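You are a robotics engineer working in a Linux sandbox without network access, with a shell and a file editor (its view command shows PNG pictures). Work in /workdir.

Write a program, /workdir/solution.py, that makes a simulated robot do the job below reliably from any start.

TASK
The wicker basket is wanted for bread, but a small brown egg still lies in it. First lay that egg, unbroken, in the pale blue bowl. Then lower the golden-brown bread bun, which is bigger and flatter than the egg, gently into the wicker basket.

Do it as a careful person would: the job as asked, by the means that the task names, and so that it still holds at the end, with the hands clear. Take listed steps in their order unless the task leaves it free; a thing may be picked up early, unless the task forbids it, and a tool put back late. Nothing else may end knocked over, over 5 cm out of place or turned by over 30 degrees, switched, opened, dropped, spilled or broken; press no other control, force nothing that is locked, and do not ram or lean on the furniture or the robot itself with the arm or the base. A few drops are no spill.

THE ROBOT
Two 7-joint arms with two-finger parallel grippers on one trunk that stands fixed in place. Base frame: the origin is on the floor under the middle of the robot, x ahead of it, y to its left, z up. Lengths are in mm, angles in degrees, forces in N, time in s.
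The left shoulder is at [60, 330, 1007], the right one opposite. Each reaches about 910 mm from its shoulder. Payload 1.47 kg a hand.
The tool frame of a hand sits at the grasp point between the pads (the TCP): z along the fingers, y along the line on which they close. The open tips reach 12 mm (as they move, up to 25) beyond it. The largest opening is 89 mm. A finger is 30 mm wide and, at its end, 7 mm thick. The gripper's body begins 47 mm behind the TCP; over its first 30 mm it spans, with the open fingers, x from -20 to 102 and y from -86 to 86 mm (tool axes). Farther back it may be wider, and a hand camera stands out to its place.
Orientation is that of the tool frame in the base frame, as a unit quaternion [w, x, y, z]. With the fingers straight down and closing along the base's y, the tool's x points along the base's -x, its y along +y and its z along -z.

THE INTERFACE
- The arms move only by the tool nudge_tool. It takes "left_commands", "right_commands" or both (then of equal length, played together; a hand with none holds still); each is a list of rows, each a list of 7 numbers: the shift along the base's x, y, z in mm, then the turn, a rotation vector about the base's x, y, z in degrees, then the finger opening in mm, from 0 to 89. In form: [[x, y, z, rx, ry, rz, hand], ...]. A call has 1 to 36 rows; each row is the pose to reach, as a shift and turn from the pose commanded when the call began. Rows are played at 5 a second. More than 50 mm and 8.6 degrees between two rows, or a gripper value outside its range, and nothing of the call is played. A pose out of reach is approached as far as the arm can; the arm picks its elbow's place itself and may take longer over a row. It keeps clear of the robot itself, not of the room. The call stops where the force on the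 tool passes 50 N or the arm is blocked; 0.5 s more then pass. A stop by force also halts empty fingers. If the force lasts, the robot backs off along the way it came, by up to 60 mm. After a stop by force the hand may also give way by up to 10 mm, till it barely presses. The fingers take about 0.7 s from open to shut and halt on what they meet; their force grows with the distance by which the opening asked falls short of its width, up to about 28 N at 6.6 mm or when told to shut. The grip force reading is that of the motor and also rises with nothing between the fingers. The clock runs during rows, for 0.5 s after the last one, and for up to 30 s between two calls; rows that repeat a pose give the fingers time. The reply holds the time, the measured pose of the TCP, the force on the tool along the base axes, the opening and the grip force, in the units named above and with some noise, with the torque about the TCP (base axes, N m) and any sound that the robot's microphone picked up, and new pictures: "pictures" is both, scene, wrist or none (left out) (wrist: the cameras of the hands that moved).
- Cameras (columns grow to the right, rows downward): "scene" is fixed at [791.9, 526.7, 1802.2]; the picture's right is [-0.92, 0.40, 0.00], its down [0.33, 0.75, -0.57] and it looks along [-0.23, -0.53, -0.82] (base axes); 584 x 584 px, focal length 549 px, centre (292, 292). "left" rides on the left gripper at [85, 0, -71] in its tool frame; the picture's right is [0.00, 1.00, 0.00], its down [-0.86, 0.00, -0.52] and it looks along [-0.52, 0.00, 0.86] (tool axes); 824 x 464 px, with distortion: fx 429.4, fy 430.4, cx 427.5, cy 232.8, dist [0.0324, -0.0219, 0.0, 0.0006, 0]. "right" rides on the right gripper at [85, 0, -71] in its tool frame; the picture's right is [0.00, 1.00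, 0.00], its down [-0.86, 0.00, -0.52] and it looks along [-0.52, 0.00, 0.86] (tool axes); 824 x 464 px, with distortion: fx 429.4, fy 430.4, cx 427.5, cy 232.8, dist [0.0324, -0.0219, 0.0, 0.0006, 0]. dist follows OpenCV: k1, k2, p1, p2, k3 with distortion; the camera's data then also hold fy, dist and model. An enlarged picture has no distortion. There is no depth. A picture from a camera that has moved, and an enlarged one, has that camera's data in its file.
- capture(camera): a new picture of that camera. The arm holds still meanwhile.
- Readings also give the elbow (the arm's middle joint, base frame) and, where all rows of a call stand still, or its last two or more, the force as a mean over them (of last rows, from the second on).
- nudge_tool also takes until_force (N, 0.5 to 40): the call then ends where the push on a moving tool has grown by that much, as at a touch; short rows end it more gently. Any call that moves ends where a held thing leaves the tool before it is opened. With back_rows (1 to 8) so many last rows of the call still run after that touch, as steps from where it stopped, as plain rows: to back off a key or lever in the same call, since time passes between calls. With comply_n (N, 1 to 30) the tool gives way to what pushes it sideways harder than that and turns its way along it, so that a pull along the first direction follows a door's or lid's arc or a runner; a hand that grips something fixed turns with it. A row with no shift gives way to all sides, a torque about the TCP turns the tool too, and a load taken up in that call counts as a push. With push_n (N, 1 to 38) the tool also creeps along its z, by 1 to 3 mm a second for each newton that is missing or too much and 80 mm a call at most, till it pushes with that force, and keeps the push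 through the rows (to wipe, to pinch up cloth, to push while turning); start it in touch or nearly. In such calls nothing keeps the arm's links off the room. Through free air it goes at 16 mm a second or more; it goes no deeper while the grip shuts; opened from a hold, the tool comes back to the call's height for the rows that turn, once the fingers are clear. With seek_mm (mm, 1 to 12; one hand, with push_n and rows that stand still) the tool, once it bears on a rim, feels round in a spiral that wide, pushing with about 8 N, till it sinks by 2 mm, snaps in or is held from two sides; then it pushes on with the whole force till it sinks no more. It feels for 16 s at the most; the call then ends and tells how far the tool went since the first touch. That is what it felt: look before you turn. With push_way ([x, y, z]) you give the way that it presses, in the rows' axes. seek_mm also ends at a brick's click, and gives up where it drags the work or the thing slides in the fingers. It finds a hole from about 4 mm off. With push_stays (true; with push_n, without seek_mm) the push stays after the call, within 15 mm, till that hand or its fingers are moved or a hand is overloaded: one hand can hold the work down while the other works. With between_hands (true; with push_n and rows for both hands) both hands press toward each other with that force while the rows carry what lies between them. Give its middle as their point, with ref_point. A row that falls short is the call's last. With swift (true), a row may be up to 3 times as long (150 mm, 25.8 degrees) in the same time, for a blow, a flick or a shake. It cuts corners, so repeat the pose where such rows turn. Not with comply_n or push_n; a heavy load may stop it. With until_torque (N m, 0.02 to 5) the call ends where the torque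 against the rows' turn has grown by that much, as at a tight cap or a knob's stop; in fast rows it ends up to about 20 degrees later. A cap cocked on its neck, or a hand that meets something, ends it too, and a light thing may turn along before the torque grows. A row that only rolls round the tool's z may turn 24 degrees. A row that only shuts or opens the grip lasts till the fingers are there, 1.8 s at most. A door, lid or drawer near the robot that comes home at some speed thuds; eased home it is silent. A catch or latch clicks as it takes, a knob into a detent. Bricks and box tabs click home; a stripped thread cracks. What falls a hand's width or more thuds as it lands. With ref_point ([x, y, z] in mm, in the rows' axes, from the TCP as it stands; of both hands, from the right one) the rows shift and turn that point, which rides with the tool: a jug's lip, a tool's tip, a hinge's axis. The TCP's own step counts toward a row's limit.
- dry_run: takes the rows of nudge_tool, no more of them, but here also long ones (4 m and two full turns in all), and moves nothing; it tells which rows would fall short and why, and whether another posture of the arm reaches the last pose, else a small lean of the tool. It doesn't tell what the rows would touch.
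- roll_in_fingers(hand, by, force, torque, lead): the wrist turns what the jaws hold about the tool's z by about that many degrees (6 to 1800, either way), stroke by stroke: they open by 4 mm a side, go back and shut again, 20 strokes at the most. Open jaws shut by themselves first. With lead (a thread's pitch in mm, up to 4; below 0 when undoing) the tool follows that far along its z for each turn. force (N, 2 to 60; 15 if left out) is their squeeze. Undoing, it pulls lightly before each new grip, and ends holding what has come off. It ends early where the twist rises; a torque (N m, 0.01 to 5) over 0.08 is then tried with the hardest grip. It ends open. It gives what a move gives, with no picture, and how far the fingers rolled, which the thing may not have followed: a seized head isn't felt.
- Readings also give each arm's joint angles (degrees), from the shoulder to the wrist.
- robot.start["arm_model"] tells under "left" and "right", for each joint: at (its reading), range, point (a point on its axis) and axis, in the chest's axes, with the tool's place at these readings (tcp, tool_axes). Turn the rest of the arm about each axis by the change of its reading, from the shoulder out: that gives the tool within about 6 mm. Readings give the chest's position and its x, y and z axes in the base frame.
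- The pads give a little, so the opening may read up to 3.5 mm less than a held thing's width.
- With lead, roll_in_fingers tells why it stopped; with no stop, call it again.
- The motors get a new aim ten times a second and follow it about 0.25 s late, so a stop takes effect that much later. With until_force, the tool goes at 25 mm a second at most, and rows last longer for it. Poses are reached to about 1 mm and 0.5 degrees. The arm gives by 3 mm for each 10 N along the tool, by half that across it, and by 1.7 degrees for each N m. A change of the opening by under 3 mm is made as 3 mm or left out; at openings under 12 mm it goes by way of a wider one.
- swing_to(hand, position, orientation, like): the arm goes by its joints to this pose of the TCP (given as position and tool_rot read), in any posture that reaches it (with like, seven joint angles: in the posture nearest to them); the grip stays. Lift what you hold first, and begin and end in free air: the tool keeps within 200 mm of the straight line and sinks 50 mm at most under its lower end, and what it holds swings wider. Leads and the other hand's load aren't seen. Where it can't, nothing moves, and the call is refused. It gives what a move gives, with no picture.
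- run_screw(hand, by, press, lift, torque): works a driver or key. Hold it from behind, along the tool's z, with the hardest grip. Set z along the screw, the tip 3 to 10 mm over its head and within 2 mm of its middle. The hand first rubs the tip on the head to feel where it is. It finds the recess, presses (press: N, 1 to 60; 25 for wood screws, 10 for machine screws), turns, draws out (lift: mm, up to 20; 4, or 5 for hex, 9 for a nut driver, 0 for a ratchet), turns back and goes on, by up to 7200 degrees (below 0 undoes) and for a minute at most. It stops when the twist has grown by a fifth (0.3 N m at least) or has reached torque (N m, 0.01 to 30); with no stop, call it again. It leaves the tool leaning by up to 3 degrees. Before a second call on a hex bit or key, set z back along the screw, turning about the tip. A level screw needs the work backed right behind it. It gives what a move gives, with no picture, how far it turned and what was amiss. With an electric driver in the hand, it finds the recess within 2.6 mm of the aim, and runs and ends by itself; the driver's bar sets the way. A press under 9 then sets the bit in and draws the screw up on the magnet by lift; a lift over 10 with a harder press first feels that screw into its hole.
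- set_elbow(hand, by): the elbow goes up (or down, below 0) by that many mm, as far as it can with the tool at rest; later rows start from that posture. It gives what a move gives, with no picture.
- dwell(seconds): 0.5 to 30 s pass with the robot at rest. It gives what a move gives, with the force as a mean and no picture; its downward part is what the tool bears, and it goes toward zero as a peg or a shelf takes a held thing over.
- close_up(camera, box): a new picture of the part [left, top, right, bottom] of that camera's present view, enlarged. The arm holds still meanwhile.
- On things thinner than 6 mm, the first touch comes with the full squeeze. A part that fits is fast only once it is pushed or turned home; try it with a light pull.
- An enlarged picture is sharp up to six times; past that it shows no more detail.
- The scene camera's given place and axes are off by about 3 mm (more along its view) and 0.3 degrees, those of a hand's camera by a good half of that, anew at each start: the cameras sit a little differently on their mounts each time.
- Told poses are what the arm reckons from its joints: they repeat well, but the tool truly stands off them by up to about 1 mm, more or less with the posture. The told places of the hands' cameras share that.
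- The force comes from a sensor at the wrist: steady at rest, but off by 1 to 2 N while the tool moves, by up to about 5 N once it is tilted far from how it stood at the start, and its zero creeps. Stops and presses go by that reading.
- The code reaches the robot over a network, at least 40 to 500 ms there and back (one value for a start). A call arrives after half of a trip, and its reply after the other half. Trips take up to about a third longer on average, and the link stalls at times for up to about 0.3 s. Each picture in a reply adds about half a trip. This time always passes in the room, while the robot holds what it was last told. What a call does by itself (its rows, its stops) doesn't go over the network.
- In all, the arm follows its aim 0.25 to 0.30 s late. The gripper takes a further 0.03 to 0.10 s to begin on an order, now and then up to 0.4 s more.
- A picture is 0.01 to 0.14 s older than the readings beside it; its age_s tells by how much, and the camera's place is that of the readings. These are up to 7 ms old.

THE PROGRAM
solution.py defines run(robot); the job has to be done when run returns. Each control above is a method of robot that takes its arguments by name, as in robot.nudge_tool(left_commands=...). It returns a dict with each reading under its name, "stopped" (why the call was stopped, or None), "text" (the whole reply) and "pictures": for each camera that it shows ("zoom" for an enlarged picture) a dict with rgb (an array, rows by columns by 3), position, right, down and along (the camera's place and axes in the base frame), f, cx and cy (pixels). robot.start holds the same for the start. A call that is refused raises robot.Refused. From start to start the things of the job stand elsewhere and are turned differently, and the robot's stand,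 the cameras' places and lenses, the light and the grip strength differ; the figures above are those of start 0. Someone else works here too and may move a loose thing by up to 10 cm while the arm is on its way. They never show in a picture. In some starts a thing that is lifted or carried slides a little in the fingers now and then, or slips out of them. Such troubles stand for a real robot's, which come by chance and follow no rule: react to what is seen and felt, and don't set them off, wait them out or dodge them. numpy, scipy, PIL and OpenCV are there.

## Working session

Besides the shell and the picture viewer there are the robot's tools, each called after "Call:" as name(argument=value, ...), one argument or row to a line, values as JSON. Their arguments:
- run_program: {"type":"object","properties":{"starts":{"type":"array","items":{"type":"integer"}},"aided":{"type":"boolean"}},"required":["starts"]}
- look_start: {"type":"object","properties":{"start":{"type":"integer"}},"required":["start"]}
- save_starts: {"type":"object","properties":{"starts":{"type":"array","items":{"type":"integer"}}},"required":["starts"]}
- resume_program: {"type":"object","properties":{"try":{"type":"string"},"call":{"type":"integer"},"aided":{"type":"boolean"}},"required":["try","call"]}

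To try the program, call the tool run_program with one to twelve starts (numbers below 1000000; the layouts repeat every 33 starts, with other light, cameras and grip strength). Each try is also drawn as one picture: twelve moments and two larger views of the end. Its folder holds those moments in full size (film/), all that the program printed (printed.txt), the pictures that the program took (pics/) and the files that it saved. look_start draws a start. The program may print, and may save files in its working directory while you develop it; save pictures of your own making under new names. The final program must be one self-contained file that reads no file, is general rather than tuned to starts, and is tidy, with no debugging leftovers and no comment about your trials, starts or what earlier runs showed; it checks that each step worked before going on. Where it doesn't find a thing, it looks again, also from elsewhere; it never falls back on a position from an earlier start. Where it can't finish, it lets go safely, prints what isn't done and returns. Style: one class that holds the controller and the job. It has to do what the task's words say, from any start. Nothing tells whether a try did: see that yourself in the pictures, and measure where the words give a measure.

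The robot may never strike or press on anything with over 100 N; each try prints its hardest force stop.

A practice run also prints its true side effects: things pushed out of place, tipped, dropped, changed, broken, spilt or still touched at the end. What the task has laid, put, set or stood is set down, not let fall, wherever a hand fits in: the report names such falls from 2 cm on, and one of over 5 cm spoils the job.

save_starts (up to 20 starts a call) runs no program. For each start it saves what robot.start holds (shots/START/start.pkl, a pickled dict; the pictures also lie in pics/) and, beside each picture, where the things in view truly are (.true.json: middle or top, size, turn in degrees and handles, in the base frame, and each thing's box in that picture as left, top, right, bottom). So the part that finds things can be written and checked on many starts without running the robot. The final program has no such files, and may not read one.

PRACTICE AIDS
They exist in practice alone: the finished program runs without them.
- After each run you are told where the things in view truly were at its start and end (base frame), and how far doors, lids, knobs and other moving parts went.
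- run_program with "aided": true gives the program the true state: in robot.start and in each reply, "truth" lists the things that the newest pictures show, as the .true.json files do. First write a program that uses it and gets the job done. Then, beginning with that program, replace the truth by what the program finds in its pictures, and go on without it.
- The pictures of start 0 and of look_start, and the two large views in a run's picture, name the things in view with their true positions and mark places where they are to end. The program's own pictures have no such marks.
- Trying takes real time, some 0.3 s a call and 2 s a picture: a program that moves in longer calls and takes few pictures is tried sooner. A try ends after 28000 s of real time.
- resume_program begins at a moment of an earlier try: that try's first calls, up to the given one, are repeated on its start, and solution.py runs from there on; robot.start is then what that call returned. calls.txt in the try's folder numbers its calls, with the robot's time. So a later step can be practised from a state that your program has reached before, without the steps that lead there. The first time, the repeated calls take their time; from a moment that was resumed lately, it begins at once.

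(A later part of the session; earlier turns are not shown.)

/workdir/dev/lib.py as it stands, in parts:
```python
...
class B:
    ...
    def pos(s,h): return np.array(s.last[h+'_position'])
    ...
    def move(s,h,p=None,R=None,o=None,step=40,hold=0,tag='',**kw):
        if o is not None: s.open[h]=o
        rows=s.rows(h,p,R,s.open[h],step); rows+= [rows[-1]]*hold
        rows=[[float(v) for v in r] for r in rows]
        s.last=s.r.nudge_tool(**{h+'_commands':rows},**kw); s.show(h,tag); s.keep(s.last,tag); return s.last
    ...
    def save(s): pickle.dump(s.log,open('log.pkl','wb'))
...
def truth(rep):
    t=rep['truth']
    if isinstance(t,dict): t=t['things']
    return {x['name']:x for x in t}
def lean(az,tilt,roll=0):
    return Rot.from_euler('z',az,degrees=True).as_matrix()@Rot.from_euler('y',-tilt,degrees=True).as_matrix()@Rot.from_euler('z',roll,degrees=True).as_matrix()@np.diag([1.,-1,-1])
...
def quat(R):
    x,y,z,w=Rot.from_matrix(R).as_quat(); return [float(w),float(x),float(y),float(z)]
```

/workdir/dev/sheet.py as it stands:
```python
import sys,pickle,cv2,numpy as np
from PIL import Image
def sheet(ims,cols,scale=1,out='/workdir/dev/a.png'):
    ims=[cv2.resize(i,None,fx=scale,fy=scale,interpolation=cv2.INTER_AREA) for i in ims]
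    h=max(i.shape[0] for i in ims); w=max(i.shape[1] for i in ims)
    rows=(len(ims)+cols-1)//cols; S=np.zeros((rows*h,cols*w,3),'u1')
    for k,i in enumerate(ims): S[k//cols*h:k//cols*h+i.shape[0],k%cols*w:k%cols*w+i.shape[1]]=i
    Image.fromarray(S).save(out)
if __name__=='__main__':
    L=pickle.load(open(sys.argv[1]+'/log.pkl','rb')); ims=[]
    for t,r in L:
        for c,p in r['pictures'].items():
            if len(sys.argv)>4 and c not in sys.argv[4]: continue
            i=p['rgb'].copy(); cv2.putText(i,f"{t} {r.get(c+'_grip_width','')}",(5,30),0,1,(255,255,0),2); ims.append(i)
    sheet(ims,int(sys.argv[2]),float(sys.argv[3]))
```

Call:
run_program(
  starts=[0],
  aided=true,
)

```text
start 0: the program ran to its end; ended at 114 s after 72 calls; force stops 0; side effects: none; picture: runs/009_start0/film.png
truly, at the start (base frame, mm): egg middle [661.0, 46.0, 935.0], turned -86.0 degrees; blue bowl middle [706.0, -309.0, 935.0], turned 153.0 degrees; bun middle [788.0, 275.0, 928.0]; wicker basket middle [668.0, 20.0, 960.0], turned 180.0 degrees
truly, at the end (base frame, mm): egg middle [703.0, -315.0, 941.0], turned -90.0 degrees; blue bowl middle [702.0, -309.0, 935.0], turned 153.0 degrees; bun middle [788.0, 275.0, 928.0]; wicker basket middle [666.0, 18.0, 960.0], turned 179.0 degrees
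truly, parts that move: tap spout turns from 0 (shut) to 60 (open) degrees: 0 at the start, 0 to 0 on the way, 0 at the end
'yaw': -90.0, 'tilt': 98, 'foot_top_z': [910.0, 973.0]}
in right t 90.0 [628.3, -1.7, 1074.5] F [0.1, 0.0, 0.3] T [-0.01, 0.02, 0.02] w 88.8 f 0.0 stop None
in right t 92.4 [628.9, -1.7, 1000.3] F [-0.2, 0.0, 0.0] T [-0.01, -0.04, 0.02] w 88.8 f 0.1 stop None
pull right t 94.7 [598.3, -18.5, 1001.4] F [1.2, 1.2, 2.2] T [-0.08, 0.02, 0.03] w 88.8 f 0.2 stop None
{'name': 'wicker basket', 'centre': [667.0, 18.0, 961.0], 'size': [244.0, 244.0, 101.0], 'yaw': 180.0, 'tilt': 0, 'foot_top_z': [909.0, 1013.0]} -77.78895416092206
pull right t 97.0 [570.8, -33.1, 999.7] F [1.7, 0.9, 0.9] T [-0.01, 0.06, 0.0] w 88.8 f 0.3 stop None
{'name': 'wicker basket', 'centre': [643.0, 6.0, 970.0], 'size': [244.0, 244.0, 101.0], 'yaw': 179.0, 'tilt': 6, 'foot_top_z': [900.0, 1039.0]} -82.1069995279093
pull right t 99.4 [536.6, -51.5, 999.7] F [0.7, 1.1, 0.7] T [-0.03, -0.03, 0.07] w 88.8 f 0.0 stop None
{'name': 'wicker basket', 'centre': [604.0, -15.0, 960.0], 'size': [244.0, 244.0, 101.0], 'yaw': 180.0, 'tilt': 0, 'foot_top_z': [910.0, 1011.0]} -76.64809683046451
 right t 100.2 [549.5, -44.6, 999.6] F [0.1, 0.0, 0.2] T [0.0, 0.0, 0.01] w 88.8 f 0.0 stop None
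 right t 101.4 [548.9, -44.5, 1075.0] F [-0.2, 0.0, 0.1] T [0.0, -0.04, 0.01] w 88.8 f 0.0 stop None
[604. -15. 960.]
 right t 102.8 [464.2, -92.1, 1074.8] F [0.2, 0.0, -0.1] T [0.0, 0.02, 0.03] w 88.8 f 0.0 stop None
out right t 105.4 [463.2, -92.1, 989.9] F [-0.2, 0.1, 0.0] T [-0.02, -0.03, 0.01] w 88.8 f 0.1 stop None
push right t 108.0 [498.9, -71.8, 990.2] F [-1.1, -0.5, 0.4] T [0.02, -0.03, 0.03] w 88.8 f 0.5 stop None
{'name': 'wicker basket', 'centre': [610.0, -12.0, 960.0], 'size': [244.0, 244.0, 101.0], 'yaw': 180.0, 'tilt': 0, 'foot_top_z': [910.0, 1011.0]} -126.16906983455178
push right t 110.0 [525.7, -58.2, 990.7] F [-0.3, -0.5, -0.1] T [0.01, -0.02, 0.01] w 88.8 f 0.5 stop None
{'name': 'wicker basket', 'centre': [636.0, 3.0, 960.0], 'size': [244.0, 244.0, 101.0], 'yaw': 180.0, 'tilt': 0, 'foot_top_z': [910.0, 1011.0]} -126.1381995390853
push right t 112.2 [554.7, -41.6, 989.6] F [-0.6, -0.5, 0.1] T [0.03, -0.03, 0.03] w 88.8 f 0.6 stop None
{'name': 'wicker basket', 'centre': [666.0, 18.0, 960.0], 'size': [244.0, 244.0, 101.0], 'yaw': 179.0, 'tilt': 0, 'foot_top_z': [910.0, 1011.0]} -126.24870123920894
 right t 113.1 [533.9, -53.1, 989.6] F [-0.1, -0.1, -0.5] T [0.01, -0.04, 0.01] w 88.8 f 0.1 stop None
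 right t 114.2 [533.7, -53.8, 1075.1] F [0.1, -0.2, -0.5] T [0.03, -0.01, 0.03] w 88.8 f 0.0 stop None
```

```bash
cd /workdir; d=$(ls -d runs/*/ | tail -1); grep -v '^\(left_\|right_\|chest\|clock\)' $d/printed.txt | cut -c1-250 | head -26; python3 dev/sheet.py $d 4 0.5 right
```

```text
[9.7, -38.4, -8.9, 109.6, -7.4, 98.5, 8.8]
[2.5, 28.3, -0.8, 56.7, 0.5, 94.7, 1.8]
bowl edge r 16.6 z 922.1 [-0.2, -0.1, 0.7] [706.0, -309.0, 935.0] 0
bowl edge r 23.9 z 921.9 [0.0, -0.1, 0.7] [706.0, -309.0, 935.0] 0
bowl edge r 31.1 z 922.0 [-0.2, 0.0, 0.2] [706.0, -309.0, 935.0] 0
bowl edge r 38.0 z 922.1 [-0.2, 0.1, 0.4] [706.0, -309.0, 935.0] 0
bowl edge r 42.7 z 928.6 [-0.1, 0.2, 0.5] [705.0, -309.0, 935.0] 0
bowl edge r 45.6 z 932.3 [0.5, 0.1, 1.4] [702.0, -309.0, 935.0] 0
 right t 57.8 [655.9, -308.7, 1079.3] F [0.3, -0.1, -0.5] T [0.01, 0.03, 0.0] w 58.0 f 0.1 stop None
hover right t 60.4 [660.5, 11.6, 1074.3] F [0.1, 0.1, -0.2] T [-0.01, 0.0, 0.02] w 58.0 f 0.0 stop None
at right t 63.9 [659.2, 42.4, 949.4] F [-0.3, -0.1, -0.4] T [0.02, -0.05, 0.0] w 58.0 f 0.1 stop None
o49 right t 65.3 [659.2, 42.2, 949.3] F [0.2, -0.1, -0.5] T [0.03, 0.01, 0.02] w 49.2 f 0.2 stop None
o46 right t 66.5 [659.2, 42.2, 949.3] F [-0.1, -0.3, -0.4] T [0.05, -0.03, 0.01] w 46.0 f 0.0 stop None
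o43 right t 67.7 [659.2, 42.3, 949.5] F [-0.3, 0.5, 0.0] T [0.0, -0.06, 0.0] w 43.2 f 0.2 stop None
o40 right t 68.8 [659.2, 42.3, 949.5] F [-0.1, 0.0, 0.1] T [0.02, -0.01, 0.01] w 42.4 f 18.1 stop None
lift right t 72.2 [661.7, 11.8, 1073.1] F [0.0, 0.3, -0.7] T [-0.04, -0.01, 0.01] w 42.4 f 17.8 stop None
over right t 76.4 [699.2, -308.9, 1075.5] F [-0.1, 0.0, -0.3] T [0.0, -0.01, 0.01] w 42.4 f 18.4 stop None
low right t 79.4 [699.6, -308.9, 968.3] F [-0.1, -0.2, -0.6] T [0.02, -0.01, 0.02] w 42.4 f 17.7 stop None
touch right t 83.7 [700.4, -309.1, 956.4] F [0.1, 0.1, 0.7] T [-0.01, -0.01, 0.01] w 42.4 f 17.5 stop stopped in row 19 (right hand): the force on the tool changed by as much as was asked; the commanded pose now lies on the row's line, as far along a
{'name': 'egg', 'centre': [702.0, -310.0, 942.0], 'size': [43.0, 43.0, 57.0], 'yaw': -90.0, 'tilt': 98, 'foot_top_z': [908.0, 976.0]}
open right t 85.4 [700.4, -309.1, 956.5] F [-0.2, 0.0, 0.3] T [-0.01, -0.02, 0.01] w 51.6 f 0.1 stop None
{'name': 'egg', 'centre': [703.0, -314.0, 941.0], 'size': [43.0, 43.0, 57.0], 'yaw': -90.0, 'tilt': 98, 'foot_top_z': [910.0, 973.0]}
over right t 87.4 [699.0, -308.8, 1074.7] F [-0.2, 0.1, 0.0] T [-0.02, -0.03, 0.0] w 51.6 f 0.1 stop None
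{'name': 'egg', 'centre': [703.0, -315.0, 941.0], 'size': [43.0, 43.0, 57.0], 'yaw': -90.0, 'tilt': 98, 'foot_top_z': [910.0, 973.0]}
in right t 90.0 [628.3, -1.7, 1074.5] F [0.1, 0.0, 0.3] T [-0.01, 0.02, 0.02] w 88.8 f 0.0 stop None
in right t 92.4 [628.9, -1.7, 1000.3] F [-0.2, 0.0, 0.0] T [-0.01, -0.04, 0.02] w 88.8 f 0.1 stop None
```

View /workdir/dev/a.png

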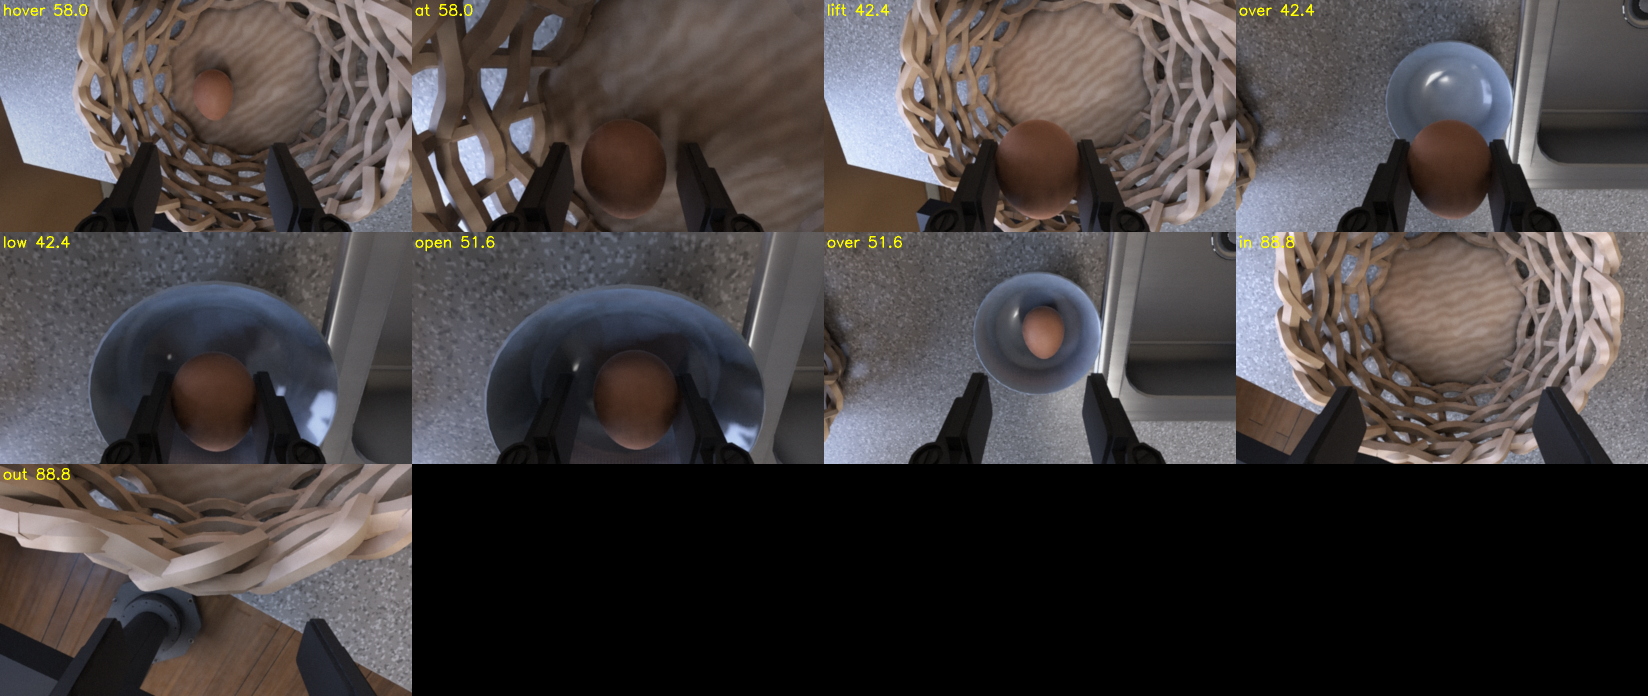

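```bash
cd /workdir; cat dev/lib.py > solution.py; cat >> solution.py <<'E'
def run(robot):
    b=B(robot); T=truth(robot.start); h='right'; S=np.array([60,-330,0.])
    def tr(n,cam='right'):
        T=truth(robot.capture(camera=cam)); t=T[n]; return np.array(t['centre']),t['yaw'],t['tilt'],t['foot_top_z'],T.get('egg',{}).get('centre')
    b.last=robot.swing_to(hand='left',position=[340,370,1220],orientation=quat(lean(8,10)),like=[-8,-30,0,90,0,100,0])
    c=np.array(T['wicker basket']['centre']); az=np.degrees(np.arctan2(*(c-S)[1::-1]))
    def u(a): return np.array([np.cos(np.radians(a)),np.sin(np.radians(a)),0])
    b.last=robot.swing_to(hand=h,position=(S+u(az)*650+[0,0,1130]).tolist(),orientation=quat(lean(az,35)),like=[az,30,0,60,0,80,0]); print(b.last['right_joint angles'])
    for sgn,shift in ((1,-90),(-1,90)):
        c=tr('wicker basket')[0]
        a=az+180+sgn*58; g=c+u(a)*113; g[2]=1005; R=lean(a+sgn*90,40)
        b.move(h,g+[0,0,25]-50*R[:,2],R,o=45,hold=1,pictures='both',tag='hover')
        b.move(h,g,R,step=8,hold=1,pictures='wrist',tag='at'); print(tr('wicker basket'))
        for o in (22,18,14):
            b.move(h,o=o,hold=1,tag=f'o{o}'); print(tr('wicker basket'))
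            if b.last['right_finger_force']>10: break
        for k in (1,2,3):
            b.move(h,g+u(az)*shift*k/3,R,step=5,hold=1,tag='slide',until_force=12,pictures='wrist' if k==3 else 'none'); print(tr('wicker basket'))
        b.move(h,o=45,hold=1,tag='open'); print(tr('wicker basket'))
        b.move(h,b.pos(h)+[0,0,25]-50*R[:,2],R,step=10,hold=1,tag='up'); print(tr('wicker basket'))
    b.save()
E
```

```text
(no output)
```

Call:
run_program(
  starts=[7],
  aided=true,
)

```text
start 7: the program ran to its end; ended at 62 s after 42 calls; force stops 0; side effects: none; picture: runs/010_start7/film.png
truly, at the start (base frame, mm): egg middle [835.0, 48.0, 935.0], turned -83.0 degrees; blue bowl middle [756.0, -305.0, 935.0], turned 126.0 degrees; bun middle [631.0, 117.0, 928.0]; wicker basket middle [845.0, 20.0, 960.0], turned 180.0 degrees
truly, at the end (base frame, mm): egg middle [843.0, 55.0, 935.0], turned -81.0 degrees; blue bowl middle [756.0, -305.0, 935.0], turned 126.0 degrees; bun middle [631.0, 117.0, 928.0]; wicker basket middle [852.0, 24.0, 960.0], turned -177.0 degrees
6.8 f 18.3 stop None
(array([794.,  -5., 960.]), 179.0, 0, [910.0, 1011.0], [786.0, 25.0, 935.0])
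slide right t 28.2 [746.9, -128.5, 1004.9] F [0.5, 0.8, 0.9] T [0.15, -0.04, -0.21] w 16.8 f 18.6 stop None
(array([766., -18., 960.]), 179.0, 0, [910.0, 1011.0], [758.0, 13.0, 935.0])
open right t 30.3 [747.1, -129.0, 1004.5] F [-0.2, 0.4, 0.7] T [-0.01, 0.06, -0.04] w 45.3 f 0.0 stop None
(array([766., -18., 960.]), 179.0, 0, [910.0, 1011.0], [758.0, 13.0, 935.0])
up right t 33.5 [714.9, -124.3, 1068.5] F [-0.3, 0.3, 0.3] T [-0.01, 0.0, -0.04] w 45.3 f 0.1 stop None
(array([766., -18., 960.]), 179.0, 0, [910.0, 1011.0], [758.0, 13.0, 935.0])
hover right t 37.3 [654.1, 18.9, 1067.7] F [-0.1, 0.0, -0.3] T [0.03, -0.02, -0.03] w 45.3 f 0.0 stop None
at right t 40.5 [672.9, 44.8, 1004.7] F [0.1, 0.3, 0.1] T [-0.02, 0.02, -0.03] w 45.3 f 0.0 stop None
(array([766., -18., 960.]), 179.0, 0, [910.0, 1011.0], [758.0, 13.0, 935.0])
o22 right t 42.8 [672.9, 44.8, 1004.8] F [0.0, 0.3, 0.0] T [-0.01, 0.01, -0.02] w 22.5 f 0.1 stop None
(array([766., -18., 960.]), 179.0, 0, [910.0, 1011.0], [758.0, 13.0, 935.0])
o18 right t 45.1 [672.8, 44.8, 1004.9] F [0.5, -0.2, 0.2] T [-0.02, 0.03, 0.0] w 18.0 f 0.3 stop stopped in row 2 (right hand): the held thing left the tool; the commanded pose is now the measured one
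(array([770., -12., 960.]), -177.0, 0, [910.0, 1011.0], [761.0, 18.0, 935.0])
o14 right t 47.3 [672.9, 44.9, 1005.0] F [0.1, 0.2, 0.2] T [-0.07, -0.03, -0.08] w 17.7 f 16.5 stop None
(array([770., -12., 960.]), -177.0, 0, [910.0, 1011.0], [761.0, 18.0, 935.0])
slide right t 50.1 [699.1, 57.5, 1005.2] F [-1.5, -0.5, 1.3] T [-0.13, -0.2, -0.24] w 17.1 f 15.6 stop None
(array([796.,   0., 960.]), -178.0, 0, [910.0, 1011.0], [787.0, 30.0, 935.0])
slide right t 53.0 [727.4, 69.9, 1005.3] F [-0.7, -0.1, 1.8] T [-0.14, -0.16, -0.21] w 17.7 f 16.1 stop None
(array([825.,  13., 960.]), -177.0, 0, [910.0, 1011.0], [816.0, 43.0, 935.0])
slide right t 55.8 [754.1, 81.2, 1005.1] F [-1.6, -0.6, 3.2] T [-0.14, -0.08, -0.15] w 17.7 f 15.5 stop None
(array([852.,  24., 960.]), -177.0, 0, [910.0, 1011.0], [843.0, 55.0, 935.0])
open right t 57.9 [754.2, 81.1, 1004.3] F [-0.1, 0.1, 0.1] T [-0.02, 0.0, -0.02] w 44.7 f 0.0 stop None
(array([852.,  24., 960.]), -177.0, 0, [910.0, 1011.0], [843.0, 55.0, 935.0])
up right t 61.1 [736.8, 55.1, 1067.6] F [-0.3, 0.1, 0.2] T [-0.02, -0.01, -0.05] w 44.7 f 0.2 stop None
(array([852.,  24., 960.]), -177.0, 0, [910.0, 1011.0], [843.0, 55.0, 935.0])
```

```bash
cd /workdir; d=$(ls -d runs/*/ | tail -1); cut -c1-200 $d/printed.txt | head -22; python3 dev/sheet.py $d 4 0.5
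```

```text
[26.4, 8.4, -2.6, 94.5, 1.0, 42.1, -0.6]
hover right t 10.2 [798.1, -86.9, 1067.5] F [-0.1, 0.0, 0.2] T [0.03, 0.01, 0.0] w 44.7 f 0.0 stop None
at right t 13.4 [829.0, -92.3, 1005.2] F [-0.2, 0.1, 0.3] T [0.01, 0.02, -0.01] w 44.7 f 0.1 stop None
(array([845.,  20., 960.]), 180.0, 0, [910.0, 1011.0], [835.0, 48.0, 935.0])
o22 right t 15.8 [828.9, -92.2, 1005.5] F [-0.1, 0.1, 0.3] T [0.01, 0.03, -0.01] w 21.9 f 0.0 stop None
(array([845.,  20., 960.]), 180.0, 0, [910.0, 1011.0], [835.0, 48.0, 935.0])
o18 right t 17.5 [828.6, -91.9, 1005.5] F [-0.3, 1.2, 0.0] T [0.02, 0.01, 0.02] w 18.0 f 0.2 stop None
(array([845.,  19., 960.]), 180.0, 0, [910.0, 1011.0], [835.0, 47.0, 935.0])
o14 right t 19.7 [828.6, -92.1, 1005.7] F [-1.1, -0.4, 0.2] T [0.19, 0.04, 0.16] w 16.8 f 17.7 stop None
(array([845.,  18., 961.]), 180.0, 0, [910.0, 1011.0], [835.0, 46.0, 935.0])
slide right t 22.5 [801.7, -104.5, 1005.3] F [0.2, 0.8, 2.6] T [0.21, 0.01, -0.22] w 16.8 f 17.9 stop None
(array([823.,   6., 960.]), 178.0, 0, [910.0, 1011.0], [815.0, 35.0, 935.0])
slide right t 25.3 [775.1, -116.1, 1005.0] F [1.6, 0.8, 2.8] T [0.13, -0.01, -0.15] w 16.8 f 18.3 stop None
(array([794.,  -5., 960.]), 179.0, 0, [910.0, 1011.0], [786.0, 25.0, 935.0])
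slide right t 28.2 [746.9, -128.5, 1004.9] F [0.5, 0.8, 0.9] T [0.15, -0.04, -0.21] w 16.8 f 18.6 stop None
(array([766., -18., 960.]), 179.0, 0, [910.0, 1011.0], [758.0, 13.0, 935.0])
open right t 30.3 [747.1, -129.0, 1004.5] F [-0.2, 0.4, 0.7] T [-0.01, 0.06, -0.04] w 45.3 f 0.0 stop None
(array([766., -18., 960.]), 179.0, 0, [910.0, 1011.0], [758.0, 13.0, 935.0])
up right t 33.5 [714.9, -124.3, 1068.5] F [-0.3, 0.3, 0.3] T [-0.01, 0.0, -0.04] w 45.3 f 0.1 stop None
(array([766., -18., 960.]), 179.0, 0, [910.0, 1011.0], [758.0, 13.0, 935.0])
hover right t 37.3 [654.1, 18.9, 1067.7] F [-0.1, 0.0, -0.3] T [0.03, -0.02, -0.03] w 45.3 f 0.0 stop None
at right t 40.5 [672.9, 44.8, 1004.7] F [0.1, 0.3, 0.1] T [-0.02, 0.02, -0.03] w 45.3 f 0.0 stop None
```

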